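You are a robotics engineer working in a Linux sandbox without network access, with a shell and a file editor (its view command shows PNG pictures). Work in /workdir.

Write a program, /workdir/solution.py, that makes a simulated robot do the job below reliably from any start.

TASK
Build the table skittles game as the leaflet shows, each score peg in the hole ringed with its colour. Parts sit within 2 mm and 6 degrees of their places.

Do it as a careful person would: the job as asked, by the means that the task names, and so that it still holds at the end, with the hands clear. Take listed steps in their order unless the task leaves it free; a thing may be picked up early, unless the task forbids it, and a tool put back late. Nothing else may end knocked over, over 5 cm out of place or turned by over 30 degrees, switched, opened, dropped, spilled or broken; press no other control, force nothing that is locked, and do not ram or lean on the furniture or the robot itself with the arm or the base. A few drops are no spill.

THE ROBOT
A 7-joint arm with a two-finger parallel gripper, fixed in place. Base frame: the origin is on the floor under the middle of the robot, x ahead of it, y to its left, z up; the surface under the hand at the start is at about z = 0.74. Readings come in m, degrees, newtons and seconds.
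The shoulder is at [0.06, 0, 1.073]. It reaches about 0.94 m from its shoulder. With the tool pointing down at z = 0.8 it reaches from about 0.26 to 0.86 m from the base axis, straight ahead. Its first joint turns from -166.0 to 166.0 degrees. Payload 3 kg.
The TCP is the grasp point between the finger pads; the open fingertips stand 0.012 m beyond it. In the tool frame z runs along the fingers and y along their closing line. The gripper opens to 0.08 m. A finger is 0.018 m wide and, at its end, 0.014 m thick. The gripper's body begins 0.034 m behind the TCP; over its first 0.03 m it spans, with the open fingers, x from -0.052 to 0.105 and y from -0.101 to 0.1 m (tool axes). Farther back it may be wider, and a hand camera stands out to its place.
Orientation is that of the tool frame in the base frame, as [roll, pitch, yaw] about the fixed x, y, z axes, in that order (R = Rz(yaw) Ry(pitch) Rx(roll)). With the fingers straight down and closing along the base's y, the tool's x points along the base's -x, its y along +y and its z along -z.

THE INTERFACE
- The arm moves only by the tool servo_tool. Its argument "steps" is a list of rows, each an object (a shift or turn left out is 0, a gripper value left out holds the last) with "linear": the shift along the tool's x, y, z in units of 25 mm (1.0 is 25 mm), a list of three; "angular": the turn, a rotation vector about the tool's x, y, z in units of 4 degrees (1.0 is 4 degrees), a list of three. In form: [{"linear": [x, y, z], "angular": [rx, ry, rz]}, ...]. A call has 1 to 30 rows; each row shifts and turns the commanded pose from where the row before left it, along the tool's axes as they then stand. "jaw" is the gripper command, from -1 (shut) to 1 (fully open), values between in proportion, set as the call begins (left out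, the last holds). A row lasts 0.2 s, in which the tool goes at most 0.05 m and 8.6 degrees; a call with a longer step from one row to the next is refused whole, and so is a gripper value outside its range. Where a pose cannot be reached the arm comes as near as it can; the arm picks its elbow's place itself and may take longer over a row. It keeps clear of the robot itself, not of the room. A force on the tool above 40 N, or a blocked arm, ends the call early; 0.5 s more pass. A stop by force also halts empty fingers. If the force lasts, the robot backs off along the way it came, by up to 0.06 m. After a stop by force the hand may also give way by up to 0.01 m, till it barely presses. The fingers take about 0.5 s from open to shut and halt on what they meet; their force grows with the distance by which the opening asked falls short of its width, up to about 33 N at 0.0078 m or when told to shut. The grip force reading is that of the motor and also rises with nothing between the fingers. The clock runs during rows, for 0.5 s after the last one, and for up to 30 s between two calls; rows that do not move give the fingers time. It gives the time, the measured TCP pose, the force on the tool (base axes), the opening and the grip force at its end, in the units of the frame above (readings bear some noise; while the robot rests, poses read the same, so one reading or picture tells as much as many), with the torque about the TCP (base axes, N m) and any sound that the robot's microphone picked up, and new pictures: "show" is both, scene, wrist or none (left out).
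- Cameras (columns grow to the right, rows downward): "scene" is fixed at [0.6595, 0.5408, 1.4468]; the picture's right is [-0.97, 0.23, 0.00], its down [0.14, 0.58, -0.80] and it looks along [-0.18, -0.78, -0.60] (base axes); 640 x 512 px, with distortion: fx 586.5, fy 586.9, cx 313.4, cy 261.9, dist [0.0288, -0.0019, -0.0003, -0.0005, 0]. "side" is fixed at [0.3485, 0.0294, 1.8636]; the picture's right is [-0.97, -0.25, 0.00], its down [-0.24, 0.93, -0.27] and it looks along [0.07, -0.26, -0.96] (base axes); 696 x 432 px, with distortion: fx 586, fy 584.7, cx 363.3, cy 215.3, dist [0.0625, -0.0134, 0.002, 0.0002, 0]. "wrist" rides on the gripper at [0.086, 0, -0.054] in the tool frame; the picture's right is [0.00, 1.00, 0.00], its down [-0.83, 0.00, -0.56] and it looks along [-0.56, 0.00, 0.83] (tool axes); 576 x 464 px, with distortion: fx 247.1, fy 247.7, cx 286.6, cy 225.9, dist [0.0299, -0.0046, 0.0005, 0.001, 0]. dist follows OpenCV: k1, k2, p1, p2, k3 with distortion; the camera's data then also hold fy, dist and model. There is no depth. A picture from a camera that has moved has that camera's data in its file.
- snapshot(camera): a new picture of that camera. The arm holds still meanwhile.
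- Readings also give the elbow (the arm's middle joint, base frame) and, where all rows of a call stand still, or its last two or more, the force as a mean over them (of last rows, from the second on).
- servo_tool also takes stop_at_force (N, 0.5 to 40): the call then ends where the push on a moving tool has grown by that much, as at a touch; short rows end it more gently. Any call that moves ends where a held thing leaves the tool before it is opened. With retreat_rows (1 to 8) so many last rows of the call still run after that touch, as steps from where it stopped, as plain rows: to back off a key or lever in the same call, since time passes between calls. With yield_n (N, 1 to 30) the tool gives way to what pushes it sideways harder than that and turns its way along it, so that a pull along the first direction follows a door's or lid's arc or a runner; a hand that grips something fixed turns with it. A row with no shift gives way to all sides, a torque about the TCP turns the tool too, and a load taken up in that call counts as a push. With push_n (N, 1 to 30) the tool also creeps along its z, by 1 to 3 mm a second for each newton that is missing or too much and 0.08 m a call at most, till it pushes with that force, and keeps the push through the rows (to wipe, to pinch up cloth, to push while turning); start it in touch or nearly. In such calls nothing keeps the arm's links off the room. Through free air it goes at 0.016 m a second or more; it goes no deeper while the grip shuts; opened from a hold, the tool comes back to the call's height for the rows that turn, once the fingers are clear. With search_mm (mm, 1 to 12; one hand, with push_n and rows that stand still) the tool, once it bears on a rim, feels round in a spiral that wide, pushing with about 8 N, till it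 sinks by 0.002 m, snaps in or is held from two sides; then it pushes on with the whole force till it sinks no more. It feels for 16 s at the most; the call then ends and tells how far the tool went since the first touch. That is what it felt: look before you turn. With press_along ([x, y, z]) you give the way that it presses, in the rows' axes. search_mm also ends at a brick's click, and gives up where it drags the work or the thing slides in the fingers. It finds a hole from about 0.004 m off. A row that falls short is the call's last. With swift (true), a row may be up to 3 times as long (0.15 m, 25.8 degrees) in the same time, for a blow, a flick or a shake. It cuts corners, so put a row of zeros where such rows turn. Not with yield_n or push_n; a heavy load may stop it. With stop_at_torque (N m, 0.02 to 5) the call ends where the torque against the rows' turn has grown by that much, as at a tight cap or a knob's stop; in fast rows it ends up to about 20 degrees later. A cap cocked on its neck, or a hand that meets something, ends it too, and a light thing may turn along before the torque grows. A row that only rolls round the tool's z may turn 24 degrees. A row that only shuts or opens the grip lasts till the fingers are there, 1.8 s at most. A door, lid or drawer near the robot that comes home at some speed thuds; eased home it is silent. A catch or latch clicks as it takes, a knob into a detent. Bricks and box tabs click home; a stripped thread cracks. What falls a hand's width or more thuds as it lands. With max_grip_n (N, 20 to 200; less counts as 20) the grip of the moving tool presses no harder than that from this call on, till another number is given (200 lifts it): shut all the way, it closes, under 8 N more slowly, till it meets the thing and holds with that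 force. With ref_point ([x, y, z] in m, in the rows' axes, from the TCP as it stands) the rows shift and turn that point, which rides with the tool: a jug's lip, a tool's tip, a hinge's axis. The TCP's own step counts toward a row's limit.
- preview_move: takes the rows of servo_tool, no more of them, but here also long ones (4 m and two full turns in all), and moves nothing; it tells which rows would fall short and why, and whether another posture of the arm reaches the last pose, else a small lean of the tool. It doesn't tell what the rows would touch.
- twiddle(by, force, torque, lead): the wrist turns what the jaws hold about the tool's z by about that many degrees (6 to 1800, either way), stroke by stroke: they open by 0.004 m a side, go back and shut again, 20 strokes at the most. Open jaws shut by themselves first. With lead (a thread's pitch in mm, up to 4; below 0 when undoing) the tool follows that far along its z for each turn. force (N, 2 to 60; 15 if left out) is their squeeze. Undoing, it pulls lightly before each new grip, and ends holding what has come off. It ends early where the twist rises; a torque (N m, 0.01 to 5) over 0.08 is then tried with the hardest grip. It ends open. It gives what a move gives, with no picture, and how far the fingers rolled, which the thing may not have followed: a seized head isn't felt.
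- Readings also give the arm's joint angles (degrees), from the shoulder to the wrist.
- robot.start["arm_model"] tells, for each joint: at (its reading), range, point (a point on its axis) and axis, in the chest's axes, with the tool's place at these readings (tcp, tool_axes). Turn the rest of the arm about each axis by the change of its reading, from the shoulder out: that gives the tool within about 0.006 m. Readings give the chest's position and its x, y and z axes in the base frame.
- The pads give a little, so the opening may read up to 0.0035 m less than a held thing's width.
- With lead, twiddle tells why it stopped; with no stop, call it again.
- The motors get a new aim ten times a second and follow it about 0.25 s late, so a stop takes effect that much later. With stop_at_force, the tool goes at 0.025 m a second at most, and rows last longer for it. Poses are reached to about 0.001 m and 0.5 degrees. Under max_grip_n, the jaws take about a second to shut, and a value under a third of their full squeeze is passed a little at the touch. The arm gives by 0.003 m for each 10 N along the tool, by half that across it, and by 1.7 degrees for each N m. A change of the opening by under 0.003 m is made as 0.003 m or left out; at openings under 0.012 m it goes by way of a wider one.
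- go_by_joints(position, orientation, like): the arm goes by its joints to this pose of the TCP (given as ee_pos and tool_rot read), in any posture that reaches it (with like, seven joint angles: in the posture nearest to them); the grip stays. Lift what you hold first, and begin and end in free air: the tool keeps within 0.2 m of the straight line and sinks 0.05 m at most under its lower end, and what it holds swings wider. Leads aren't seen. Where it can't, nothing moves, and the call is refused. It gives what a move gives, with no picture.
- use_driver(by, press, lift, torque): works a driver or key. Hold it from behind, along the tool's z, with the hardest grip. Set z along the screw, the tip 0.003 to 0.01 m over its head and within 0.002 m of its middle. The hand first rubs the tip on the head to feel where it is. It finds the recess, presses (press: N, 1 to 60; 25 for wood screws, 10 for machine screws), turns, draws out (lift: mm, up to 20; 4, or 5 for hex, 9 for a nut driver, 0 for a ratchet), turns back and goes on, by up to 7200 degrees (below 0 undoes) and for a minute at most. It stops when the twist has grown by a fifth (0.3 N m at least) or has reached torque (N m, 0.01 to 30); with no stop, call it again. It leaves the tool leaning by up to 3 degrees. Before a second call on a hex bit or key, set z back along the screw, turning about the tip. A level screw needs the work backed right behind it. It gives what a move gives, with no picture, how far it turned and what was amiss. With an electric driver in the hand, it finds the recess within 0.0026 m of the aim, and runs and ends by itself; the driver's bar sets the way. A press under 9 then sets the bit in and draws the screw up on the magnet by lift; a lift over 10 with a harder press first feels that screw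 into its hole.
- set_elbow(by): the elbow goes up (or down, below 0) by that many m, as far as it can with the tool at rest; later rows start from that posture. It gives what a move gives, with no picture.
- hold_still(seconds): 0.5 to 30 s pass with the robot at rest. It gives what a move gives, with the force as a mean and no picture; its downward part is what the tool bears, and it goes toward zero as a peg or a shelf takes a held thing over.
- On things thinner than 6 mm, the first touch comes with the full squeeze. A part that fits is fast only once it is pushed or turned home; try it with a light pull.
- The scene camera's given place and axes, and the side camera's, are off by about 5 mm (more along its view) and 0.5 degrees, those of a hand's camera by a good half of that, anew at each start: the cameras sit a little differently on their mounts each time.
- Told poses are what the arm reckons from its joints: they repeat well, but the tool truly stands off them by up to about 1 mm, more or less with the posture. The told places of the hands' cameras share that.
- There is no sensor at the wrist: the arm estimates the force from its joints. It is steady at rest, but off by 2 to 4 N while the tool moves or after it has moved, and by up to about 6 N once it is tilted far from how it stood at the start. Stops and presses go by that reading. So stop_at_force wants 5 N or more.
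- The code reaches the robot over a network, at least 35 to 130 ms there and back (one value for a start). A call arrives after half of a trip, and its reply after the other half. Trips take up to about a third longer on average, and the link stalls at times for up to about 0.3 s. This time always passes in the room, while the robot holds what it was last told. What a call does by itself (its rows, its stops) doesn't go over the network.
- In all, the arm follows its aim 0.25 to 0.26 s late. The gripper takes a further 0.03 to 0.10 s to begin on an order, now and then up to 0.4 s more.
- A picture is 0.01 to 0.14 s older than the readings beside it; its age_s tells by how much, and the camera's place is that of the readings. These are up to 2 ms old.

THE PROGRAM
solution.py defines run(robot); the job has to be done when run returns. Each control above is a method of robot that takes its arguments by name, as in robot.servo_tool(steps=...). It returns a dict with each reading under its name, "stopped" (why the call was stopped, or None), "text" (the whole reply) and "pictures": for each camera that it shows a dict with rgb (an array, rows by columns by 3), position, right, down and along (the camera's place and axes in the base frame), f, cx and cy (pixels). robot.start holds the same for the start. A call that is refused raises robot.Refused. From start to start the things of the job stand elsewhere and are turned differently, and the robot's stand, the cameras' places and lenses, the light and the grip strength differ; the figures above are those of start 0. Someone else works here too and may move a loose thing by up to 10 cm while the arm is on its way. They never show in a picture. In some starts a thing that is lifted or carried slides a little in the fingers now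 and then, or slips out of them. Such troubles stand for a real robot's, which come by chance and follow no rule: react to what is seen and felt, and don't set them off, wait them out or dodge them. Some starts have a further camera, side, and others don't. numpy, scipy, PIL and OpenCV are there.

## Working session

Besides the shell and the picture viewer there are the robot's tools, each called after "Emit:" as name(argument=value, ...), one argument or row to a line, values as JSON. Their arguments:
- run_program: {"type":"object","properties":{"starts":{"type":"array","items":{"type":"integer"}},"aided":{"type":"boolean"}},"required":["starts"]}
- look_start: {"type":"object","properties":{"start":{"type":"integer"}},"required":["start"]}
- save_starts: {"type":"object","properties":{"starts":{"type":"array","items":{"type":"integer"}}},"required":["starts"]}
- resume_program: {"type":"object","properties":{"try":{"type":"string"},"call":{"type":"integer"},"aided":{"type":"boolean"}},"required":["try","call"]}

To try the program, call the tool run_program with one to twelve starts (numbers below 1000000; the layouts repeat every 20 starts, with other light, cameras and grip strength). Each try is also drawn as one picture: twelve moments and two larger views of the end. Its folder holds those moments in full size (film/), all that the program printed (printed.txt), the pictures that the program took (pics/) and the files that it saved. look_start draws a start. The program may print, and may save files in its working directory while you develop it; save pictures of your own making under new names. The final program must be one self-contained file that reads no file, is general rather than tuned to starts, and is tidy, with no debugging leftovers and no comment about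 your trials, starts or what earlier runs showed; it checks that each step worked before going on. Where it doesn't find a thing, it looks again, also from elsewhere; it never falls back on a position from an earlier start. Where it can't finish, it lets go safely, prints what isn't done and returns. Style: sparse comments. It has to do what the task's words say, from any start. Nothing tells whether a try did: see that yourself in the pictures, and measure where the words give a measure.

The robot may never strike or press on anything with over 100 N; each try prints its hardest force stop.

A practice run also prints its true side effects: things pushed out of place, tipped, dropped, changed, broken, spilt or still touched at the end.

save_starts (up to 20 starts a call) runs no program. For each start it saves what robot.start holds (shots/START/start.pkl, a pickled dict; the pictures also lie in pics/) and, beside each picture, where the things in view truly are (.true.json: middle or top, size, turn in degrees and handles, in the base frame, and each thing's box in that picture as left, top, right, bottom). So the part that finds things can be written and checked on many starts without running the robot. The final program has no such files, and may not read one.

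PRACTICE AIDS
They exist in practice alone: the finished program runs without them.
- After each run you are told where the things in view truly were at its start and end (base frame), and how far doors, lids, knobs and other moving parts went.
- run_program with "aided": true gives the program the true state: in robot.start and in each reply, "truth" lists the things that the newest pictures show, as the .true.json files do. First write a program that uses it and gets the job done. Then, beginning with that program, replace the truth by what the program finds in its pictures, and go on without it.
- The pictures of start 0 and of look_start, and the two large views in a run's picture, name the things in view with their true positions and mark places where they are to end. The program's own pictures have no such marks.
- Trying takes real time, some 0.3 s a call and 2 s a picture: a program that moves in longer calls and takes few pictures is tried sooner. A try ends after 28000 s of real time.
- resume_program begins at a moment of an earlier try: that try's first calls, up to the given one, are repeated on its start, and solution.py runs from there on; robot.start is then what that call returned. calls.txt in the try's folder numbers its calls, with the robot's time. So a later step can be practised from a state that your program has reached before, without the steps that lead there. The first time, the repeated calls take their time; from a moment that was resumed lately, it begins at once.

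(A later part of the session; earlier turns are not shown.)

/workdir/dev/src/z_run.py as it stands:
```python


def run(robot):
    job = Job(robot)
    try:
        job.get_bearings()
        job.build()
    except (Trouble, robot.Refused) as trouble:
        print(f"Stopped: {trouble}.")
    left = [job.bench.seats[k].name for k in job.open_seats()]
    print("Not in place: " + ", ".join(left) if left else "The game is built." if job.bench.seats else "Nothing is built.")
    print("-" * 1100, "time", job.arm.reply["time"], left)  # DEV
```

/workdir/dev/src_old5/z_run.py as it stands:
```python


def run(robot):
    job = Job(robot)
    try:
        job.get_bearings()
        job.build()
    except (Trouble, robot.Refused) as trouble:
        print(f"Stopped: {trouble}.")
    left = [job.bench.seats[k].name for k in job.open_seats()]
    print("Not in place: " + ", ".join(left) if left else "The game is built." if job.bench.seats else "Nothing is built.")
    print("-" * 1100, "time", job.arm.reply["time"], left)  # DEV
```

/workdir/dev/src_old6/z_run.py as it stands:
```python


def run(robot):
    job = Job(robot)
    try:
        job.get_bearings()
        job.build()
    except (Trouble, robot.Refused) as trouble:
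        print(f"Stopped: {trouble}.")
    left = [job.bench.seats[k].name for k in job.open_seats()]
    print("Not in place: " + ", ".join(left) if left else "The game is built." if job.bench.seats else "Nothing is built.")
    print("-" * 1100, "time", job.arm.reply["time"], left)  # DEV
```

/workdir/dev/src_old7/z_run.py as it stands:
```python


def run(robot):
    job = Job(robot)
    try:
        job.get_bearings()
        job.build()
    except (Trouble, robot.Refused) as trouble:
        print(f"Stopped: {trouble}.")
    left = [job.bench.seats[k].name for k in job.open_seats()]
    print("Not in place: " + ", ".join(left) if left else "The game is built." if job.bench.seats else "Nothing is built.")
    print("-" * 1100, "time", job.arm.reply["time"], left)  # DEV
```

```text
--------------------------------------------------------------------------------------------------------------------------------------------------------------------------------------------------------------------------------------------------------------------------------------------------------------------------------------------------------------------------------------------------------------------------------------------------------------------------------------------------------------------------------------------------------------------------------------------------------------------------------------------------------------------------------------------------------------------------------------------------------------------------------------------------------------------------------------------------------------------------------------------------------------------------------------------------------------------------------------------------------------------------------------------------------------------------------------------------------------------------------------------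 time 1201.0 []

start 58: the program ran to its end; ended at 1647 s after 762 calls; force stops 0; side effects: none; picture: runs/033_start58/film.png
truly, at the start (base frame, m): skittle table middle [0.485, 0.1, 0.758], turned -90.0 degrees; corner post middle [0.3, 0.392, 0.773], turned 85.0 degrees; corner post middle [0.576, 0.424, 0.773], turned 109.0 degrees; corner post middle [0.417, 0.484, 0.773], turned -160.0 degrees; corner post middle [0.645, 0.357, 0.751], turned 21.0 degrees; long rail middle [0.514, 0.407, 0.763], turned 98.0 degrees; short rail middle [0.419, 0.37, 0.766], turned -90.0 degrees; long rail middle [0.377, 0.37, 0.766], turned -90.0 degrees; short rail middle [0.461, 0.37, 0.766], turned -90.0 degrees; small skittle middle [0.484, -0.355, 0.749], turned -163.0 degrees; small skittle middle [0.476, -0.103, 0.78], turned 100.0 degrees; small skittle middle [0.307, -0.26, 0.78], turned 156.0 degrees; small skittle middle [0.341, -0.31, 0.771], turned 146.0 degrees; king skittle middle [0.303, 0.026, 0.786], turned 1.0 degrees; small skittle middle [0.339, -0.119, 0.78], turned 142.0 degrees; small skittle middle [0.392, -0.294, 0.78], turned -148.0 degrees
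truly, at the end (base frame, m): skittle table middle [0.484, 0.101, 0.758], turned -90.0 degrees; corner post middle [0.564, -0.004, 0.781], turned 90.0 degrees; corner post middle [0.563, 0.206, 0.781], turned -180.0 degrees; corner post middle [0.404, -0.005, 0.781], turned 0.0 degrees; corner post middle [0.403, 0.205, 0.781], turned -90.0 degrees; long rail middle [0.564, 0.1, 0.781], turned 90.0 degrees; short rail middle [0.484, -0.005, 0.781], turned 0.0 degrees; long rail middle [0.404, 0.101, 0.781], turned -90.0 degrees; short rail middle [0.483, 0.205, 0.781], turned 0.0 degrees; small skittle middle [0.484, 0.022, 0.795], turned 137.0 degrees; small skittle middle [0.43, 0.075, 0.795], turned 140.0 degrees; small skittle middle [0.457, 0.049, 0.795], turned -139.0 degrees; small skittle middle [0.538, 0.076, 0.795], turned 19.0 degrees; king skittle middle [0.484, 0.075, 0.801], turned 3.0 degrees; small skittle middle [0.511, 0.049, 0.795], turned 70.0 degrees; small skittle middle [0.511, 0.103, 0.795], turned -84.0 degrees
kittle [380. -65.  40.] p0 L0 aim(0.1 q0.76) t[-0.   0.7 -0.4] w13.7 h(-0.2 -0.3 -0.1 q0.78/0.77) b(0.1 -0.2 0.0|1.00 37) b(-0.1 -0.1 -0.0|0.41 8) 0.4 0.6 0.5 0.5 0.8 0.7 0.4  end[-0.3  0.4 -0.3] F3 b(0.0 0.0 0.0|0.00 0) sk(0.5 q0.46 m0.83)
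17 1528s blue peg [330.  60.  39.] p0 L0 aim(0.4 q0.78) t[-0.   0.1  0. ] w10.7 h(0.1 0.0 0.2 q0.88/0.90) b(-0.1 -0.3 -0.1|0.99 110) b(-0.1 0.3 0.0|0.96 93) 0.4 0.1  end[-0.7  0.5  0.1] F2 b(0.4 -0.3 -0.0|0.99 87) bl(1.4 q0.61 m0.76)
18 1565s red peg [190.  60.  38.] p0 L0 aim(0.3 q0.84) t[-0.1  0.1 -0.4] w10.7 h(-0.0 -0.1 0.2 q0.89/0.90) b(-0.3 0.4 0.1|0.99 107) b(0.2 -0.3 0.0|0.96 90) 0.7 0.3  end[-0.   0.2 -0.1] F3 b(0.0 0.1 0.0|0.99 87) re(1.4 q0.65 m0.81)
19 1601s top [269. 132.  26.] p0 L0 aim(0.5 q0.60) t[ 0.2 -0.1 -0.4] w9.2 h(0.1 0.0 0.1 q0.81/0.78) b(-0.3 0.1 -0.0|0.97 104) b(0.2 -0.3 -0.0|0.92 73) 0.1  end[ 0.5 -0.3 -0.3] F3 b(0.1 0.1 -0.0|0.98 93) to(0.3 q0.67 m0.78)
   audit b(-0.0 -0.0 0.1|1.00 294) lo(1.1 q0.68 m0.85) lo(3.2 q0.75 m0.90) sh(1.3 q0.64 m0.91) sh(1.0 q0.67 m0.81) po(1.7 q0.55 m0.78) po(0.7 q0.59 m0.73) po(0.5 q0.60 m0.79) ki(0.6 q0.86 m0.98) sk(0.7 q0.45 m0.85) sk(0.4 q0.61 m0.86) sk(0.5 q0.64 m0.87) sk(0.4 q0.58 m0.86) sk(0.7 q0.44 m0.81) sk(0.4 q0.42 m0.82) sk(0.5 q0.63 m0.88) sk(1.1 q0.45 m0.78) bl(0.7 q0.50 m0.74) re(0.7 q0.55 m0.81) to(0.7 q0.64 m0.79) po(0.5 q0.62 m0.75)

The game is built.
--------------------------------------------------------------------------------------------------------------------------------------------------------------------------------------------------------------------------------------------------------------------------------------------------------------------------------------------------------------------------------------------------------------------------------------------------------------------------------------------------------------------------------------------------------------------------------------------------------------------------------------------------------------------------------------------------------------------------------------------------------------------------------------------------------------------------------------------------------------------------------------------------------------------------------------------------------------------------------------------------------------------------------------------------------------------------------------------------------------------------------------------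 time 1646.9 []

start 59: the program ran to its end; ended at 1599 s after 742 calls; force stops 0; side effects: none; picture: runs/033_start59/film.png
truly, at the start (base frame, m): skittle table middle [0.308, 0.449, 0.758], turned -45.0 degrees; corner post middle [0.139, 0.706, 0.773], turned 64.0 degrees; corner post middle [-0.035, 0.712, 0.751], turned -148.0 degrees; corner post middle [0.037, 0.812, 0.751], turned 177.0 degrees; corner post middle [0.197, 0.733, 0.773], turned -167.0 degrees; long rail middle [0.011, 0.534, 0.766], turned -45.0 degrees; short rail middle [0.07, 0.593, 0.766], turned -45.0 degrees; long rail middle [0.04, 0.564, 0.766], turned -45.0 degrees; short rail middle [0.112, 0.657, 0.763], turned -34.0 degrees; small skittle middle [0.487, 0.278, 0.78], turned -109.0 degrees; small skittle middle [0.121, 0.383, 0.78], turned -67.0 degrees; small skittle middle [0.586, 0.104, 0.771], turned 12.0 degrees; small skittle middle [0.524, 0.108, 0.78], turned 82.0 degrees; king skittle middle [0.511, 0.381, 0.786], turned -6.0 degrees; small skittle middle [0.401, 0.131, 0.78], turned -18.0 degrees; small skittle middle [0.416, 0.194, 0.78], turned 117.0 degrees
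truly, at the end (base frame, m): skittle table middle [0.306, 0.449, 0.758], turned -45.0 degrees; corner post middle [0.437, 0.431, 0.781], turned 135.0 degrees; corner post middle [0.176, 0.467, 0.781], turned -45.0 degrees; corner post middle [0.324, 0.318, 0.781], turned 45.0 degrees; corner post middle [0.289, 0.58, 0.781], turned -135.0 degrees; long rail middle [0.25, 0.393, 0.781], turned -45.0 degrees; short rail middle [0.38, 0.374, 0.781], turned -135.0 degrees; long rail middle [0.363, 0.505, 0.781], turned -45.0 degrees; short rail middle [0.233, 0.524, 0.781], turned -135.0 degrees; small skittle middle [0.286, 0.432, 0.795], turned -82.0 degrees; small skittle middle [0.362, 0.469, 0.795], turned -146.0 degrees; small skittle middle [0.286, 0.469, 0.795], turned -142.0 degrees; small skittle middle [0.324, 0.469, 0.795], turned -49.0 degrees; king skittle middle [0.324, 0.431, 0.801], turned -86.0 degrees; small skittle middle [0.323, 0.393, 0.795], turned -7.0 degrees; small skittle middle [0.285, 0.393, 0.795], turned 161.0 degrees
0.93) sh(0.9 q0.66 m0.82) po(0.8 q0.62 m0.76) po(0.4 q0.67 m0.79) po(0.9 q0.59 m0.73) po(0.8 q0.58 m0.82) ki(0.6 q0.81 m0.94) sk(0.5 q0.60 m0.83) sk(0.5 q0.63 m0.80) sk(0.6 q0.57 m0.82) sk(4.8 q0.68 m0.89) sk(0.4 q0.65 m0.87) sk(0.5 q0.72 m0.94) sk(0.5 q0.66 m0.90) sk(0.7 q0.49 m0.82) bl(0.7 q0.45 m0.75) re(0.5 q0.48 m0.77)

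   inspect skittle [48. 25. 56.] t5.2 q0.62 moved 0.7 sure 0.00
15 1488s skittle [48. 25. 56.] p0 L5 aim(0.1 q0.65) t[ 0.4 -0.5 -0.4] w13.8 h(-0.1 0.0 -0.2 q0.86/0.89) b(-0.2 -0.0 -0.0|1.00 99) b(0.2 -0.0 0.0|0.91 68) 0.2  end[0.  0.6 0.4] F2 b(-0.1 -0.1 -0.0|1.00 98) sk(0.5 q0.73 m0.93)
   inspect top [80. 25. 45.] t49.0 q0.57 moved 3.3 sure 0.00
19 1542s top [80. 25. 45.] p45 L11 aim(0.3 q0.64) t[-0.7  1.  -0. ] w8.7 h(-0.3 -0.2 -0.2 q0.67/0.77) b(-0.1 -0.1 0.1|0.85 99) b(-0.1 -0.1 0.0|0.90 104) 0.6 0.9 0.9 0.8 1.0 0.9 0.8 0.7  end[-0.4 -0.1 -0.3] F4 b(0.0 0.1 -0.0|1.00 68) to(1.1 q0.73 m0.86)
   audit b(0.2 0.2 -0.0|0.99 296) lo(0.6 q0.69 m0.85) lo(0.8 q0.73 m0.91) sh(0.8 q0.69 m0.91) sh(0.7 q0.68 m0.81) po(0.6 q0.67 m0.81) po(0.5 q0.65 m0.78) po(0.8 q0.58 m0.71) po(0.6 q0.59 m0.85) ki(0.6 q0.85 m0.98) sk(0.7 q0.57 m0.82) sk(0.6 q0.61 m0.80) sk(0.6 q0.57 m0.84) sk(0.8 q0.70 m0.89) sk(0.5 q0.61 m0.87) sk(0.7 q0.66 m0.87) sk(0.6 q0.61 m0.83) sk(0.5 q0.45 m0.78) bl(1.2 q0.45 m0.75) re(0.4 q0.47 m0.79) to(0.6 q0.64 m0.75)

The game is built.
--------------------------------------------------------------------------------------------------------------------------------------------------------------------------------------------------------------------------------------------------------------------------------------------------------------------------------------------------------------------------------------------------------------------------------------------------------------------------------------------------------------------------------------------------------------------------------------------------------------------------------------------------------------------------------------------------------------------------------------------------------------------------------------------------------------------------------------------------------------------------------------------------------------------------------------------------------------------------------------------------------------------------------------------------------------------------------------------------------------------------------------------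 time 1598.7 []
```

```bash
cd /workdir; ls dev dev/src; wc -l dev/src/*; python3 dev/show.py 033_ | head -300
```

```text
dev:
cal0.pkl
col.pkl
ed.py
exp0.py
groove_cases.pkl
groove_views.pkl
head0.py
held.pkl
lib.py
m1.py
m2.py
m3.py
m4.py
mk.sh
resume.txt
show.py
src
src_old
src_old2
src_old3
src_old4
src_old5
src_old6
src_old7
t_a.py
t_b.py
t_board.py
t_calls.py
t_case.py
t_col.py
t_col2.py
t_col3.py
t_col4.py
t_col5.py
t_det.py
t_det2.py
t_fix.py
t_fix2.py
t_groove.py
t_groove2.py
t_held.py
t_hold.py
t_ik.py
t_lens.py
t_like.py
t_like2.py
t_log.py
t_look.py
t_pic.py
t_plan.py
t_prof.py
t_prof2.py
t_raw.py
t_rec.py
t_ring.py
t_sheet.py
t_sheet2.py
t_slide.py
t_stuck.py
t_track.py
t_why.py
tri.py
x_common.py
x_drag.py
x_p1.py
x_p2.py
x_p3.py
x_restore.py
x_resume.py
x_survey.py
x_track.py

dev/src:
a_geom.py
a_zdev.py
b_shapes.py
c_view.py
d_parts.py
e_arm.py
f_plan.py
g_job.py
z_run.py
   124 dev/src/a_geom.py
    13 dev/src/a_zdev.py
   244 dev/src/b_shapes.py
   310 dev/src/c_view.py
   288 dev/src/d_parts.py
   217 dev/src/e_arm.py
   367 dev/src/f_plan.py
   476 dev/src/g_job.py
    12 dev/src/z_run.py
  2051 total
== 033_start40
 mat [0.31 0.41 0 0 0 0.02] [-0.31 -0.41 0 0 0 -0.02]
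Trouble: the long rail slid in the fingers and has to be taken anew.
5 371s long rail [-271 -151 26] p0 L0 0.4 end[0.4 0.5 18.1] SEARCH[1.3 0.8 17.3] MAT SLID(0.9 2.3 9.0 q0.22/0.86) SLID(0.6 -1.9 3.5 q0.35/0.61) MAT SLID(0.5 -2.0 3.5 q0.42/0.61) down-3.9
11 709s skittle [169 105 40] p0 L0 aim(0.1 q0.25)
The game is built.
 time 1021.9 []
== 033_start43
 mat [-0.2 0.24 0 0 0 -0.02] [0.2 -0.24 0 0 0 0.02]
 found [('skittle', ([360., 183., 9]), 94, 0.67)] {}
1 207s post [-342 -112 33] p0 L0 0.4 end[-0.2 0.2 9.1] SEARCH[-2.6 -1.4 0.3] b(-2.5 -1.6 0.1|0.94 112)
 posture [6 7 8 0 1 -1] [70 54 29 77 -28 57 1] [91 50 0 76 0 54 -12] [90 50 2 76 -1 55 -11]
3 317s post [-196 117 33] p0 L0 0.1 end[-0.2 0.2 9.1] SEARCH[0 -0.3 0 ]
16 831s skittle [360 183 9] p90 L3 down-2.7
 inspect skittle [320 -66 18] t93.8 q0.72 moved 2.5
16 886s skittle [320 -66 18] p45 L48 down0.0
The game is built.
 time 1107.4 []
== 033_start45
 mat [-0.02 0.25 0 0 0 -0.01] [0.02 -0.25 0 0 0 0.01]
 found [('top', ([274., 95., 27]), 49, 0.4)] {}
 shifted long rail [-269.71 -107.81 25.66] [-270.42 -111.96 23 ] 5.055426304992812 0.761542680639617
3 304s post [-440 26 24] p12 L11
4 340s long rail [-270 -150 25] p0 L0 SLID(0.0 2.1 2.8 q0.40/0.66) MAT SLID(0.0 1.7 2.5 q0.40/0.64) b(1.4 -0.4 -0.0|0.99 243) 1.1 end[0.9 0.3 17.5] SEARCH[-0.6 -0.2 -1.9]
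 doubt long rail [-270.51 -112.07 23 ] [0.39] aim(3.9 q0.59)
 inspect long rail [-270 -108 26] t0.0 q0.62 moved 5.7
5 420s long rail [-270 -108 26] p0 L0 aim(3.9 q0.59) SLID(0.4 4.7 3.6 q0.44/0.67) MAT SLID(0.4 7.4 3.7 q0.44/0.65) 0.6 end[-0.5 0.4 3 ] SEARCH[0 -1.5 2.1] b(0.2 -2.2 0.2|0.94 233)
 TRAVEL stopped in row 4: the held thing left the tool [63.4 164.82 12.25 -0.09 -0.03 -89.87] [86.2 31.3 -0.4 109.5 0.3 39.2 -49.5] [69.57 25.28 0 117.69 -0.14 37.03 24.43]
Trouble: stopped in row 4: the held thing left the tool.
6 486s short rail [-270 -66 27] p0 L0 [stopped in row 4: the held thing left the tool; the commande]
 found [('short rail', ([-269., -67., 27]), 0, 0.52)] {}
15 905s skittle [232 -155 40] p0 L0 b(1.5 0.6 -0.0|0.96 148)
19 1070s top [274 96 27] p25 L24
The game is built.
 time 1121.7 []
== 033_start51
 mat [0.05 0.37 0 0 0 0.01] [-0.05 -0.37 0 0 0 -0.01]
 shifted long rail [-270.21 -108.26 25.84] [-270.52 -109.51 23 ] 3.129463124045524 0.6502039953262948
5 381s long rail [-271 -110 23] p0 L0 0.3 end[-0.3 0.2 -2.5]
6 414s short rail [-270 -25 26] p0 L0 0.8 end[-0 -0.6 2.4] SEARCH[-0.7 -1.6 0 ]
 posture [2 4 5 -0 0 -0] [59 35 22 107 -19 42 -44] [79 32 0 107 -0 40 -55] [77 32 2 107 -2 40 -54]
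17 862s blue peg [330 59 39] p0 L0 0.4 end[-0.5 0.6 9.8] SEARCH[-0.7 1.5 -2.9]
 posture [-2 -1 4 -0 0 1] [78 26 -10 107 6 48 -4] [69 25 0 108 0 48 -0] [68 25 2 108 -1 47 0]
Trouble: there is no room to leave the red peg as it is held.
18 918s red peg [190 59 39] p0 L0 1.1 end[-0.2 -0.4 11.1] SEARCH[0 -0.1 7.4] MAT SLID(-0.0 -2.8 -1.4 q0.46/0.90) down1.0
 lost red peg [259.87 -80.3 34.5 ] 0.013965328579799163
 found [('red peg', ([254., -50., 15]), 90, 0.9)] {}
Trouble: the fingers did not close squarely on the red peg.
18 1078s red peg [254 -50 15] p90 L0
 lost red peg [254.47 -50.23 15 ] 0.0
 found [('red peg', ([237., -104., 15]), 90, 0.87)] {}
18 1177s red peg [237 -103 15] p45 L45
The game is built.
 time 1311.0 []
== 033_start52
 mat [0.17 0.18 0 0 0 -0.02] [-0.17 -0.18 0 0 0 0.02]
 found [('post', ([-232., 158., 11]), 90, 0.69), ('skittle', ([493., 48., 9]), 94, 0.71), ('skittle', ([454., 101., 9]), 94, 0.53)] {}
3 293s post [-232 158 11] p90 L0 down-0.3
3 346s post [-220 85 20] p45 L44 down0.0
3 407s post [-220 85 33] p0 L0 0.8 end[-0 0 9.4] SEARCH[0.7 -4.1 0.1] b(2.1 -2.9 -0.7|0.95 156)
14 842s skittle [175 -157 40] p25 L25
Trouble: the skittle slipped from the fingers.
15 928s skittle [493 48 9] p90 L3
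 found [('skittle', ([519., -39., 9]), 94, 0.57)] {}
15 1090s skittle [454 101 9] p90 L3 down-0.2
15 1152s skittle [360 -65 18] p45 L48 down0.8
 TRAVEL stopped in row 5: the held thing left the tool [128.47 19.35 -13.34 -11.31 3.15 -137.44] [-91.2 24.6 0 117.2 -3.6 33.4 58.9] [-86.05 10.93 0 135.79 2.2 36.95 -162.84]
Trouble: stopped in row 5: the held thing left the tool.
16 1307s skittle [519 -39 9] p90 L5 [stopped in row 5: the held thing left the tool; the commande]
 found [('skittle', ([557., -48., 20]), 79, 0.52)] {}
 inspect skittle [555 -48 22] t61.9 q0.68 moved 11.9
 TRAVEL stopped in row 4: the held thing left the tool [117.86 115.75 -91.63 -46.33 41.52 -102.74] [-99.9 32.6 1 103.6 7.5 47.1 56.9] [-87.65 38 0 89.91 2.07 107.11 -178.09]
Trouble: stopped in row 4: the held thing left the tool.
16 1468s skittle [555 -48 22] p55 L6 [stopped in row 4: the held thing left the tool; the commande]
 found [('skittle', ([560., -50., 22]), 62, 0.73)] {}
16 1603s skittle [559 -50 22] p55 L7 SLID(-3.2 5.7 -0.9 q0.34/0.65) MAT SLID(1.7 0.7 -1.4 q0.39/0.71) down2.8
The game is built.
 time 1832.3 []
== 033_start53
 mat [0.1 0.34 0 0 0 0.01] [-0.1 -0.34 0 0 0 -0.01]
18 818s red peg [190 59 39] p0 L0 0.2 end[-0.2 0.8 11 ] SEARCH[0.8 -1.1 -1.6]
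The game is built.
 time 909.0 []
== 033_start54
 mat [0.12 0.38 0 0 0 -0.04] [-0.12 -0.38 0 0 0 0.04]
 found [('post', ([-316., 178., 11]), 90, 0.63), ('skittle', ([171., 170., 9]), 94, 0.62), ('skittle', ([424., -195., 31]), 0, 0.42)] {}
0 134s post [-244 75 33] p0 L0 0.4 end[-0.2 -0.1 9.2] SEARCH[-2.4 -4.4 -0.1] b(-1.8 -3.2 0.4|0.94 250)
 posture [8 -0 4 -0 -0 -1] [113 54 -29 74 23 56 57] [92 50 0 74 -5 55 70] [92 50 0 74 -5 55 71]
 inspect post [-316 178 11] t90.0 q0.74 moved 0.6 sure 0.25
3 348s post [-316 178 11] p112 L22 down0.7
3 408s post [261 -65 20] p45 L45 down0.2
3 468s post [261 -65 33] p0 L0 0.4 end[-0.3 -0.1 9.6] SEARCH[-0.1 -0.5 0.2]
16 993s skittle [171 170 9] p90 L3 down0.5
16 1054s skittle [359 -79 18] p45 L48 down0.5
The game is built.
 time 1267.7 []
== 033_start55
 mat [0.22 0.28 0 0 0 0.03] [-0.22 -0.28 0 0 0 -0.03]
 found [('post', ([-433., -147., 11]), 90, 0.73), ('post', ([-439., 118., 11]), 90, 0.71), ('skittle', ([441., -73., 9]), 94, 0.67)] {}
0 129s post [-286 122 33] p0 L0 0.2 end[0.1 -0 9.1] SEARCH[-0.1 0.2 -0.1]
2 260s post [-433 -147 11] p90 L0 down-0.2
2 330s post [-460 -64 11] p90 L0 down-0.0
2 382s post [-460 -64 11] p45 L45 down-0.6
2 439s post [-221 100 33] p0 L0 0.3 end[-0.4 0.2 9.4] SEARCH[0.2 -0 -0.1]
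 inspect post [-439 119 11] t90.0 q0.75 moved 0.3 sure 0.26
3 536s post [-439 119 11] p135 L45 down-2.7
 inspect post [-200 85 20] t90.0 q0.73 moved 2.5 sure 0.59
3 602s post [-200 85 20] p55 L35 aim(0.4 q0.21) down-0.4
5 730s long rail [-271 -150 26] p12 L11
14 1057s skittle [56 -183 40] p12 L11
15 1090s skittle [220 -179 40] p25 L25
16 1170s skittle [441 -74 9] p78 L15 down-0.3
16 1227s skittle [359 -96 18] p45 L48 down0.7
The game is built.
 time 1456.1 []
== 033_start56
 mat [0.42 0.43 0 0 0 -0.02] [-0.42 -0.43 0 0 0 0.02]
 found [('short rail', ([-419., -5., 11]), 82, 0.67)] {}
0 127s post [-322 9 33] p0 L0 0.6 end[-0.3 0.3 9 ] SEARCH[0.2 -1.1 0.2]
1 188s post [-280 30 33] p0 L0 0.4 end[0.1 0.4 9 ] SEARCH[0.1 -0.3 0.1]
 posture [6 -10 1 -0 0 -1] [59 13 18 137 -14 30 78] [77 13 0 135 -6 30 74] [76 13 1 135 -7 31 74]
3 317s post [-353 122 33] p12 L11
 posture [-0 -1 1 -0 -0 0] [101 40 -26 111 45 3 -31] [67 35 0 110 -53 6 47] [67 35 -0 110 -53 6 47]
7 532s short rail [-420 -5 10] p35 L32 down-0.1
7 591s short rail [-381 -79 84] p45 L45 down0.1
16 954s skittle [248 86 40] p12 L11
17 992s blue peg [329 60 38] p12 L11
19 1075s top [303 132 26] p25 L24
The game is built.
 time 1125.4 []
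== 033_start57
 mat [0.21 0.34 0 0 0 -0.02] [-0.21 -0.34 0 0 0 0.02]
 found [('post', ([-438., -79., 11]), 90, 0.71), ('skittle', ([309., 178., 9]), 94, 0.67), ('top', ([285., 103., 27]), 49, 0.46)] {}
2 228s post [-440 95 24] p12 L11
3 296s post [-438 -79 11] p90 L0 down0.1
3 350s post [-360 85 20] p45 L45 down-0.1
16 906s skittle [309 177 9] p90 L3 down-2.7
 inspect skittle [361 -65 18] t93.8 q0.86 moved 2.6
16 961s skittle [361 -65 18] p45 L48 down-0.4
19 1156s top [284 103 27] p12 L37
 audit bl(2.7 q0.46 m0.72)
The game is built.
 time 1201.0 []
== 033_start58
 mat [0.1 0.35 0 0 0 -0 ] [-0.1 -0.35 0 0 0 0 ]
 found [('post', ([-257., 159., 11]), 90, 0.73), ('skittle', ([455., -1., 9]), 94, 0.73)] {}
 TRAVEL stopped in row 15: the held thing left the tool [-0.84 -0.11 -6.2 0.07 0.08 0.11] [30.2 12.9 -30 136.3 12.1 33.1 80.8] [-0.57 11.06 0 136.55 0.02 32.42 89.39]
Trouble: stopped in row 15: the held thing left the tool.
1 177s post [-384 -68 33] p0 L0 [stopped in row 15: the held thing left the tool; the command]
 found [('post', ([23., 167., 11]), 90, 0.67)] {}
2 381s post [-257 159 11] p90 L0 down-0.2
2 441s post [-461 -80 11] p45 L45 down-0.4
3 577s post [22 167 11] p90 L0 SLID(-0.0 -3.0 6.7 q0.20/0.38) MAT SLID(-0.9 -4.3 2.2 q0.29/0.56) SLID(-1.4 0.6 -0.1 q0.46/0.66) MAT SLID(-1.3 0.6 -0.1 q0.46/0.65) down1.0
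 inspect post [-459 -85 11] t90.0 q0.72 moved 6.1 sure 0.43
3 677s post [-459 -85 11] p45 L44 down-0.4
Trouble: the post slid in the fingers and has to be taken anew.
3 744s post [-460 -80 24] p0 L0 SLID(-0.1 15.1 1.1 q0.42/0.73) MAT SLID(0.1 15.2 0.4 q0.34/0.70) down0.9
4 880s long rail [-307 29 23] p0 L0 0.5 end[-0.3 0.7 3.9] SEARCH[-0 -1.8 3.3]
8 1048s king [74 -183 46] p25 L24
15 1289s skittle [219 -146 40] p25 L25
16 1368s skittle [455 -1 9] p90 L3 down-2.2
 inspect skittle [360 -65 18] t93.8 q0.82 moved 2.5
16 1423s skittle [360 -65 18] p45 L48 down0.4
 audit lo(3.2 q0.75 m0.90)
The game is built.
 time 1646.9 []
== 033_start59
 mat [0.11 0.3 0 0 0 0.05] [-0.11 -0.3 0 0 0 -0.05]
 found [('post', ([-448., 65., 11]), 90, 0.78), ('post', ([-428., -56., 11]), 90, 0.68), ('skittle', ([349., 187., 9]), 94, 0.72)] {}
1 192s post [-301 62 33] p0 L0 0.4 end[-0.1 0.5 9.7] SEARCH[0.4 0.5 0.6]
2 282s post [-429 -56 11] p90 L0 down-0.3
2 344s post [-460 -64 11] p45 L45 down-0.2
3 481s post [-449 65 11] p180 L14 down0.1
3 542s post [-380 85 20] p45 L45 down-0.1
6 710s short rail [-285 9 23] p0 L0 SLID(0.6 4.1 -0.1 q0.68/0.84) MAT SLID(0.5 4.2 0.2 q0.66/0.86)
7 758s short rail [-270 -66 26] p0 L0 0.2 end[0.2 -0.5 2.2] SEARCH[-0.4 -3.2 -0.7]
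 posture [0 2 5 -0 -0 0] [22 27 18 118 -13 37 -121] [40 25 0 118 0 37 -130] [40 25 0 118 -0 37 -130]
15 1061s skittle [201 -182 40] p12 L11
16 1139s skittle [349 187 9] p90 L3 down0.6
16 1198s skittle [360 -65 18] p45 L48 down0.5
 TRAVEL stopped in row 8: the held thing left the tool [98.67 43.96 -3.61 0.14 0.31 -5.51] [50.4 13.4 6.1 129.1 -2.4 37.3 -127.1] [68.01 12.51 0 130.33 0.09 37.11 -111.84]
Trouble: stopped in row 8: the held thing left the tool.
19 1373s top [282 133 26] p0 L0 [stopped in row 8: the held thing left the tool; the commande]
 found [('top', ([78., 25., 45]), 49, 0.64)] {}
The skittle is out of its place.
 shifted skittle [50.97 25.52 55 ] [48.5 24.84 55.75] 4.9080406403284 0.6847422566480496
 audit sk(4.8 q0.68 m0.89)
 inspect top [80 25 45] t49.0 q0.57 moved 3.3
19 1542s top [80 25 45] p45 L11
The game is built.
 time 1598.7 []
```

```bash
cd /workdir; ls; ls -d */033_* 2>/dev/null; cat dev/show.py; cat dev/mk.sh
```

```text
__pycache__
dev
pics
runs
shots
solution.py
start0
surv
v
runs/033_start40
runs/033_start43
runs/033_start45
runs/033_start51
runs/033_start52
runs/033_start53
runs/033_start54
runs/033_start55
runs/033_start56
runs/033_start57
runs/033_start58
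runs/033_start59
import sys,re,glob
# compact view of a run's prints: ordinary tokens are dropped
F=float
for r in sys.argv[1:]:
    for d in sorted(glob.glob(f'/workdir/runs/{r}*')):
        print('==',d.split('/')[-1]);prev=[]
        for l in open(d+'/printed.txt'):
            l=l.rstrip().replace('-'*1100,'')
            if not l: continue
            l=re.sub(r'np\.float\d+\(([^)]*)\)',lambda m:m.group(1)[:4],l).replace('array','')
            l=re.sub(r' b\(([-\d.]+) ([-\d.]+) ([-\d.]+)\|([\d.]+) (\d+)\)',lambda m:m.group(0) if max(abs(F(m.group(1))),abs(F(m.group(2))))>1.2 or F(m.group(4))<.6 and int(m.group(5))>19 else '',l)
            l=re.sub(r' h\(([-\d.]+) ([-\d.]+) ([-\d.]+) q([\d.]+)/([\d.]+)\)',lambda m:m.group(0) if max(abs(F(m.group(k))) for k in (1,2,3))>1.1 or F(m.group(4))<.2 else '',l)
            l=re.sub(r' [a-z][a-z]\(([\d.]+) q([\d.]+) m([\d.]+)\)',lambda m:m.group(0) if F(m.group(1))>2.6 or F(m.group(3))<.45 else '',l)
            l=re.sub(r' aim\(([\d.]+) q([\d.]+)\)',lambda m:m.group(0) if F(m.group(1))>1.8 or F(m.group(2))<.3 else '',l)
            l=re.sub(r' t\[([-\d. ]+)\]',lambda m:m.group(0) if max(abs(F(x)) for x in m.group(1).split())>1.5 else '',l)
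            l=re.sub(r' RESYNC\[([-\d. ]+)\]',lambda m:m.group(0) if max(abs(F(x)) for x in m.group(1).split())>6 else '',l)
            l=re.sub(r'( \d\.\d)+ +end\[([-\d. ]+)\]',lambda m:'' if abs(F(m.group(2).split()[2]))<1.3 else m.group(1)+' end[%s]'%m.group(2),l)
            l=re.sub(r' w[\d.]+','',l);l=re.sub(r' F-?\d+','',l);l=re.sub(r' +',' ',l);l=l.replace(' sure 0.00','').replace('. ',' ').replace('.]',']').replace('[ ','[')
            l=l.replace(' [stopped in row 3: it sank and bears again, or is held from t]','').replace('; the commanded pose is now the measured one','')
            if re.fullmatch(r'\d+ \d+s [a-z ]+\[[-\d ]+\] p0 L\d ?',l): continue
            m=re.fullmatch(r' inspect [a-z ]+\[[-\d ]+\] t[\d.]+ q([\d.]+) moved ([\d.]+)( sure ([\d.]+))?',l)
            if m and F(m.group(1))>.4 and F(m.group(2))<1.5 and (not m.group(4) or F(m.group(4))>.3): continue
            if l.startswith((' spot',' found [] {}',' cal')) or l.strip()=='audit': continue
            if l in prev[-2:]: continue
            prev.append(l);print(l[:300])
#!/bin/bash
cd /workdir/dev; cat src/[a-y]_*.py ${1:-src/z_run.py} > ../solution.py; python3 -m py_compile ../solution.py && date
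```

```bash
cd /workdir; cat dev/src/a_geom.py dev/src/a_zdev.py dev/src/b_shapes.py
```

```text
"""Builds the table skittles game in the order of its leaflet.

Lengths are in mm and angles in degrees. Poses are 4x4 matrices in the bench frame, which has its
origin on the table top under the middle of the board's place on the mat, x along the mat, z up.
"""
import itertools
from collections import Counter, namedtuple
from copy import copy

import cv2
import numpy as np
from numpy.linalg import inv, norm
from scipy import ndimage
from scipy.spatial import cKDTree
from scipy.spatial.transform import Rotation

X, Y, Z = np.eye(3)


class Trouble(Exception):
    """A step did not go as planned."""


# ---------------------------------------------------------------- geometry

def unit(v):
    v = np.asarray(v, float)
    return v / np.maximum(norm(v, axis=-1, keepdims=True), 1e-12)


def pose(place, axes=np.eye(3)):
    T = np.eye(4)
    T[:3, :3], T[:3, 3] = axes, place
    return T


def shift(x=0.0, y=0.0, z=0.0):
    return pose((x, y, z))


def motion(v):
    """The pose given by a shift and a rotation vector."""
    return pose(v[:3], cv2.Rodrigues(np.radians(np.asarray(v[3:6], float)))[0])


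def spin(axis, angle):
    return motion(np.r_[0, 0, 0, np.asarray(axis, float) * angle])


def twist(T):
    """The inverse of motion."""
    return np.r_[T[:3, 3], Rotation.from_matrix(T[:3, :3]).as_rotvec(degrees=True)]


def apply(T, points):
    return np.asarray(points, float) @ T[:3, :3].T + T[:3, 3]


def angle(a, b):
    return np.degrees(np.arccos(np.clip(unit(a) @ unit(b), -1, 1)))


def heading(v):
    return np.degrees(np.arctan2(v[1], v[0]))


def bearing(degrees):
    return np.array([np.cos(np.radians(degrees)), np.sin(np.radians(degrees)), 0])


def wrap(degrees, period=360):
    return (degrees + period / 2) % period - period / 2


def frame_of(place, z, y):
    """The pose with this z axis and its y axis as near to y as can be."""
    z = unit(z)
    x = unit(np.cross(y, z))
    return pose(place, np.c_[x, np.cross(z, x), z])


def swing(a, b):
    """The shortest turn that takes direction a to direction b."""
    axis = np.cross(a, b)
    if norm(axis) < 1e-9:
        axis = np.cross(a, X if abs(unit(a)[0]) < 0.9 else Y)
    return spin(unit(axis), angle(a, b))


def about(point, T):
    """The turn T made about this point."""
    return pose(point) @ T @ pose(-np.asarray(point))


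def blend(A, B, share):
    T = A @ motion(twist(inv(A) @ B) * share)
    T[:3, 3] = A[:3, 3] + (B[:3, 3] - A[:3, 3]) * share
    return T


def corners(low, high):
    return np.array(list(itertools.product(*zip(low, high))), float)


def box_distance(points, low, high):
    """Signed distance of points from a box."""
    d = np.maximum(np.subtract(low, points), np.subtract(points, high))
    return norm(np.maximum(d, 0), axis=-1) + np.minimum(d.max(-1), 0)


def box_skin(low, high, step):
    ticks = [np.linspace(a, b, int(np.ceil((b - a) / step)) + 1) for a, b in zip(low, high)]
    grid = np.stack(np.meshgrid(*ticks, indexing="ij"), -1).reshape(-1, 3)
    return grid[box_distance(grid, low, high) > -1e-6]


def box_edges(low, high, step):
    skin = box_skin(low, high, step)
    return skin[(np.isclose(skin, low) | np.isclose(skin, high)).sum(1) > 1]


def ramp(value, low, high):
    return np.clip((value - low) / (high - low), 0, 1)

import pickle, zlib  # DEV
np.set_printoptions(suppress=True, precision=2, linewidth=200)  # DEV
NOTE, LOG, STATES = [], [], []  # DEV
def log_view(arm, job=[None]):  # DEV
    p = arm.reply["pictures"]["wrist"]; key = zlib.crc32(np.ascontiguousarray(p["rgb"]).tobytes())  # DEV
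    if not LOG or LOG[-1]["key"] != key:  # DEV
        import sys  # DEV
        j = arm.job  # DEV
        LOG.append(dict(key=key, call=arm.calls, who=[sys._getframe(k).f_code.co_name for k in (2, 3)], meta={k: v for k, v in p.items() if k != "rgb"}, reached=arm.reached, frame=arm.frame, mount=arm.mount, width=arm.width, lighting=arm.lighting, board=j.bench.board, leaflet=j.bench.leaflet, hold=j.hold, held=j.bench.parts.index(j.held) if j.held in j.bench.parts else None, parts=[(q.name, q.pose, q.seat) for q in j.bench.parts]))  # DEV
def dump_state(job):  # DEV
    a, b = job.arm, job.bench  # DEV
    STATES.append(dict(call=a.calls, frame=a.frame, mount=a.mount, lighting=a.lighting, aim=a.aim, board=b.board, leaflet=b.leaflet, seats=[tuple(s) for s in b.seats], parts=[(q.name, q.pose, q.seat) for q in b.parts]))  # DEV
    pickle.dump(dict(log=LOG, states=STATES, start={k: v for k, v in job.robot.start.items() if k != "pictures"}), open("log.pkl", "wb"))  # DEV

# ---------------------------------------------------------------- shapes

class Shape:
    """A rigid shape. Its contour is a set of points, each with the direction across the edge."""

    def unhidden(self, points, eye):
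        steps = np.r_[1.5, 2.5, np.arange(4, 60, 2.5)]
        rays = points[:, None] + unit(eye - points)[:, None] * steps[:, None]
        return self.depth(rays).max(1) < 0.15

    def outline(self, eye):
        """The edges seen from eye: points, directions across them, and which are silhouette."""
        points, across, rim = self.edges(eye)
        keep = self.unhidden(points, eye)
        return points[keep], across[keep], rim[keep]


def facing_edges(points, first, second, eye):
    """For edges between two faces: which are seen, the direction across, which are silhouette."""
    sight = unit(eye - points)
    a, b = (first * sight).sum(1), (second * sight).sum(1)
    across = unit(np.cross(np.cross(first, second), sight))
    across *= np.where((across * (first + second)).sum(1) < 0, -1, 1)[:, None]
    return (a > 0) | (b > 0), across, (a > 0) != (b > 0)


class Turned(Shape):
    """A shape turned on a lathe about z; the profile lists (radius, height) from the foot up."""
    round = True
    symmetries = [spin(Z, t) for t in range(0, 360, 15)]

    def __init__(self, profile, bands=()):
        self.profile = p = np.array(profile, float)
        self.height, self.radius = p[-1, 1], p[:, 0].max()
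        self.middle = np.array([0, 0, self.height / 2])
        side = unit(np.c_[np.diff(p[:, 1]), -np.diff(p[:, 0])])
        flank = []
        for a, b, n in zip(p, p[1:], side):
            count = max(1, round(norm(b - a) / 2))
            flank += [np.r_[a + (b - a) * (i + 0.5) / count, n] for i in range(count)]
        self.flank = np.array(flank)
        normals = np.vstack([[0, -1], side, [0, 1]])
        rings = []
        for (r, z), a, b in zip(p, normals, normals[1:]):
            if a[0] * b[1] - a[1] * b[0] > 0.02 and r > 1:
                for t in np.linspace(0, 360, int(r * 3) + 4, endpoint=False):
                    e = bearing(t)
                    rings.append([e * r + Z * z, e * a[0] + Z * a[1], e * b[0] + Z * b[1],
                                  X * (z in bands)])
        self.rings = np.array(rings).transpose(1, 0, 2)
        spokes = np.array([bearing(t) for t in range(0, 360, 30)])
        rows = np.vstack([self.flank[::2, :2], p])
        self.skin = np.vstack([spokes * r + Z * z for r, z in rows])
        self.hulls = [np.vstack([spokes * r + Z * z for r, z in p[i:i + 2]])
                      for i in range(len(p) - 1)]

    def depth(self, points):
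        z = points[..., 2]
        r = np.interp(z, self.profile[:, 1], self.profile[:, 0])
        inside = r - np.hypot(points[..., 0], points[..., 1])
        return np.minimum(inside, np.minimum(z, self.height - z))

    def edges(self, eye):
        r, z, out, up = self.flank.T
        cos = (r * out + up * (z - eye[2])) / np.maximum(out * np.hypot(*eye[:2]), 1e-9)
        seen = np.tile(abs(cos) < 1, 2)
        t = np.arccos(np.clip(cos, -1, 1))
        t = np.arctan2(eye[1], eye[0]) + np.r_[t, -t]
        r, z, out, up = np.tile(self.flank.T, 2)
        points = np.c_[r * np.cos(t), r * np.sin(t), z][seen]
        normals = np.c_[out * np.cos(t), out * np.sin(t), up][seen]
        ring, first, second, painted = self.rings
        shown, across, rim = facing_edges(ring, first, second, eye)
        keep = rim | (shown & (painted[:, 0] > 0))
        return (np.vstack([points, ring[keep]]), np.vstack([normals, across[keep]]),
                np.r_[np.ones(len(points), bool), rim[keep]])


class Block(Shape):
    """A box standing on z = 0, with bevelled edges and with boxes cut out of it."""
    round = False

    def __init__(self, size, step, bevel=0.0, cuts=()):
        self.size = np.array(size, float)
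        self.low, self.high = self.size * [-0.5, -0.5, 0], self.size * [0.5, 0.5, 1]
        self.height, self.middle = size[2], np.array([0, 0, size[2] / 2])
        self.cuts, self.bevel = cuts, 0
        self.symmetries = [np.eye(4)] + [about(self.middle, spin(a, 180)) for a in (X, Y, Z) if not cuts]
        self.skin = box_skin(self.low, self.high, 4.5)
        self.hulls = [corners(self.low, self.high)]
        found = []
        planes = [sorted({v[k] for box in [(self.low, self.high), *cuts] for v in box})
                  for k in range(3)]
        for k, (i, j) in enumerate([(1, 2), (0, 2), (0, 1)]):
            count = max(4, round(self.size[k] / step))
            for a, b in itertools.product(planes[i], planes[j]):
                line = np.zeros((count, 3))
                line[:, i], line[:, j] = a, b
                line[:, k] = np.linspace(self.low[k] + 1.5, self.high[k] - 1.5, count)
                outward = [(np.eye(3)[i] * s, np.eye(3)[j] * t) for s in (1, -1) for t in (1, -1)]
                solid = np.array([self.depth(line - 0.1 * (u + v)) > 0 for u, v in outward])
                for n in np.flatnonzero(solid.sum(0) == 1):
                    found.append([line[n], *outward[solid[:, n].argmax()]])
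        points, first, second = np.array(found).transpose(1, 0, 2)
        if bevel:
            slant = unit(first + second)
            points = np.vstack([points - bevel * second, points - bevel * first])
            first, second = np.vstack([first, second]), np.vstack([slant, slant])
        self.creases, self.bevel = (points, first, second), bevel

    def depth(self, points):
        def into(low, high, bevel=0):
            d = np.minimum(points - low, high - points)
            x, y, z = d[..., 0], d[..., 1], d[..., 2]
            inside = np.minimum(np.minimum(x, y), z)
            if bevel:
                corner = np.minimum(np.minimum(x + y, y + z), x + z)
                inside = np.minimum(inside, (corner - bevel) / 2 ** 0.5)
            return inside
        inside = into(self.low, self.high, self.bevel)
        for low, high in self.cuts:
            inside = np.minimum(inside, -into(np.array(low), np.array(high)))
        return inside

    def edges(self, eye):
        shown, across, rim = facing_edges(*self.creases, eye)
        keep = rim if self.bevel else shown
        return self.creases[0][keep], across[keep], rim[keep]


MAT_TOP, BOARD_TOP = 9.0, 27.0
TABLE = (-560, -225, -30), (600, 260, 0)  # DEV
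WORKPLACE = (-530, -205), (530, 200)
MAT = (-400, -185, 0), (400, 125, MAT_TOP)
SIDE_BOARDS = [((455, 135, 0), (650, 500, 18)), ((-650, 135, 0), (-455, 500, 18))]
HOLDER = (175, 45, 0), (345, 75, 23)
RACK = [((x - 7, -163, 0), (x + 7, -11, 20)) for x in (-320, -220)]
CLOTH = (525, -130, 0), (620, 135, 25)
LEAFLET = (-210, 0, 0), (210, 25, 305)
LEAFLET_LEAN = spin(X, -29)
SOCKETS = [(105 * a, 80 * b) for a, b in ((-1, 1), (1, 1), (-1, -1), (1, -1))]
RINGED = [(-78, 56), (-78, -56)]
TOP_HOLE = (-66, 0)
SPOTS = [(25 + 27 * (i + j), 27 * (i - j)) for i in (-1, 0, 1) for j in (-1, 0, 1)]


class Marks(Shape):
    """Edges on a level face, each a point and the direction in which the picture grows brighter there."""

    def __init__(self, marks):
        self.points, self.across = np.array(marks, float).transpose(1, 0, 2)

    def outline(self, eye):
        tangent = np.cross(Z, self.across)
        across = unit(np.cross(tangent, eye - self.points))
        return self.points, across, np.zeros(len(across), bool)


class Board(Marks):
    middle = np.array([0, 0, BOARD_TOP])
    low, high = np.array([-124, -99, MAT_TOP]), np.array([124, 99, BOARD_TOP])
    hulls = [corners(low, high)]
    skin = box_skin(low, high, 6)

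    def __init__(self):
        discs = [(TOP_HOLE, 4.25, 14)] + [(spot, 8.65, 15) for spot in SPOTS]
        for x, y in RINGED:
            discs += [((x, y), 8.5, 24)] + [((x + 13 * i, y), 3.2, 10) for i in (1, 2, 3)]
        marks = [(np.r_[c, BOARD_TOP] + bearing(t) * r, bearing(t))
                 for c, r, n in discs for t in np.linspace(0, 360, n, endpoint=False)]
        marks += [(np.r_[c, BOARD_TOP] + bearing(t) * 11.2 + bearing(t + 90) * s, bearing(t))
                  for c in SOCKETS for t in (0, 90, 180, 270) for s in np.linspace(-9, 9, 7)]
        super().__init__(marks)


def skittle(height):
    return Turned([(7.5, 0), (8, 0.6), (8, 4), (10, 0.33 * height), (5.2, 0.67 * height),
                   (7.5, 0.81 * height), (7.5, height - 3.8), (4, height)])


PEG = Turned([(2.2, 0), (3, 1), (3, 9.99), (5, 10), (6, 11), (6, 49), (4, 51)])
TOP = Turned([(0.6, 0), (4, 3.7), (4, 11.5), (17, 18.7), (17, 22.5), (5, 27.5), (5, 50.9), (3.6, 52.3)],
             bands=(22.5,))
POST = Block((22, 22, 48), 2.5, cuts=[((5, -4.2, 10), (12, 4.2, 49)), ((-4.2, 5, 10), (4.2, 12, 49))])
BOARD = Board()
MAT_RIM = Marks([((x, MAT[k][1], MAT_TOP), out) for k, out in enumerate((-Y, Y)) for x in range(-380, 381, 8)] +
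                [((MAT[k][0], y, MAT_TOP), out) for k, out in enumerate((-X, X)) for y in range(-165, 106, 4)])

# Each kind of part: how many, its shape, its material, and the tilts at which it can rest.
Kind = namedtuple("Kind", "count shape tint rests")
KINDS = {
    "long rail": Kind(2, Block((199, 8, 28), 3.5, bevel=0.8), "rail", (0, 90)),
    "short rail": Kind(2, Block((149, 8, 28), 3.5, bevel=0.8), "rail", (0, 90)),
    "post": Kind(4, POST, "post", (0, 90)),
    "king": Kind(1, skittle(73.5), "king", (0, 93.2)),
    "skittle": Kind(8, skittle(62), "ivory", (0, 93.8)),
    "blue peg": Kind(1, PEG, "blue", (0, 90)),
    "red peg": Kind(1, PEG, "red", (0, 90)),
    "top": Kind(1, TOP, "beech", (0, 49, 113)),
}

Seat = namedtuple("Seat", "name pose depth")


def list_seats(pegs):
    """Where each part belongs on the board and how deep it goes in, in the order of the leaflet."""
    return [
        *(Seat("post", shift(*s, 17) @ spin(Z, t), 10) for s, t in zip(SOCKETS, (-90, 180, 0, 90))),
        *(Seat("long rail", shift(0, y, BOARD_TOP), 38) for y in (80, -80)),
        *(Seat("short rail", shift(x, 0, BOARD_TOP) @ spin(Z, 90), 38) for x in (-105, 105)),
        Seat("king", shift(*SPOTS[4], 24), 3),
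        *(Seat("skittle", shift(*s, 24), 3) for s in sorted(SPOTS[:4] + SPOTS[5:])),
        *(Seat(name, shift(*hole, 17), 10) for name, hole in zip(pegs, RINGED)),
        Seat("top", shift(*TOP_HOLE, 16), 11)]


def over(points, low, high):
    return ((points[..., :2] > low[:2]) & (points[..., :2] < high[:2])).all(-1)


def ground(points, board):
    """The height of what things rest on at these places."""
    on_board = over(apply(inv(board), points), BOARD.low, BOARD.high)
    return np.where(on_board, BOARD_TOP, over(points, *MAT) * MAT_TOP)


def resting(shape, x, y, level, turn):
    """The pose of a shape turned so, with its middle over x, y and its lowest point at level."""
    T = turn @ pose(-shape.middle)
    return shift(x, y, level - apply(T, shape.skin)[:, 2].min()) @ T


def hand_boxes(width):
    """The hand as boxes in the tool frame: six for the fingers, then body, camera and wrist."""
    w = width / 2
    finger = [((-9.2, w, -7.5), (9.2, w + 14.3, 11.5)), ((-10, w + 3, -15), (10, w + 21, -5)),
              ((-10.7, w + 9, -34), (10.7, w + 26.5, -13))]
    mirrored = [((a[0], -b[1], a[2]), (b[0], -a[1], b[2])) for a, b in finger]
    return np.array(finger + mirrored + [
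        ((-19, -102, -110), (19, 102, -34)), ((-53, -16, -81), (-19, 16, -44)),
        ((80, -14, -82), (98, 14, -49)), ((19, -14, -98), (108, 14, -62)),
        ((-45, -45, -260), (45, 45, -105))], float)
```

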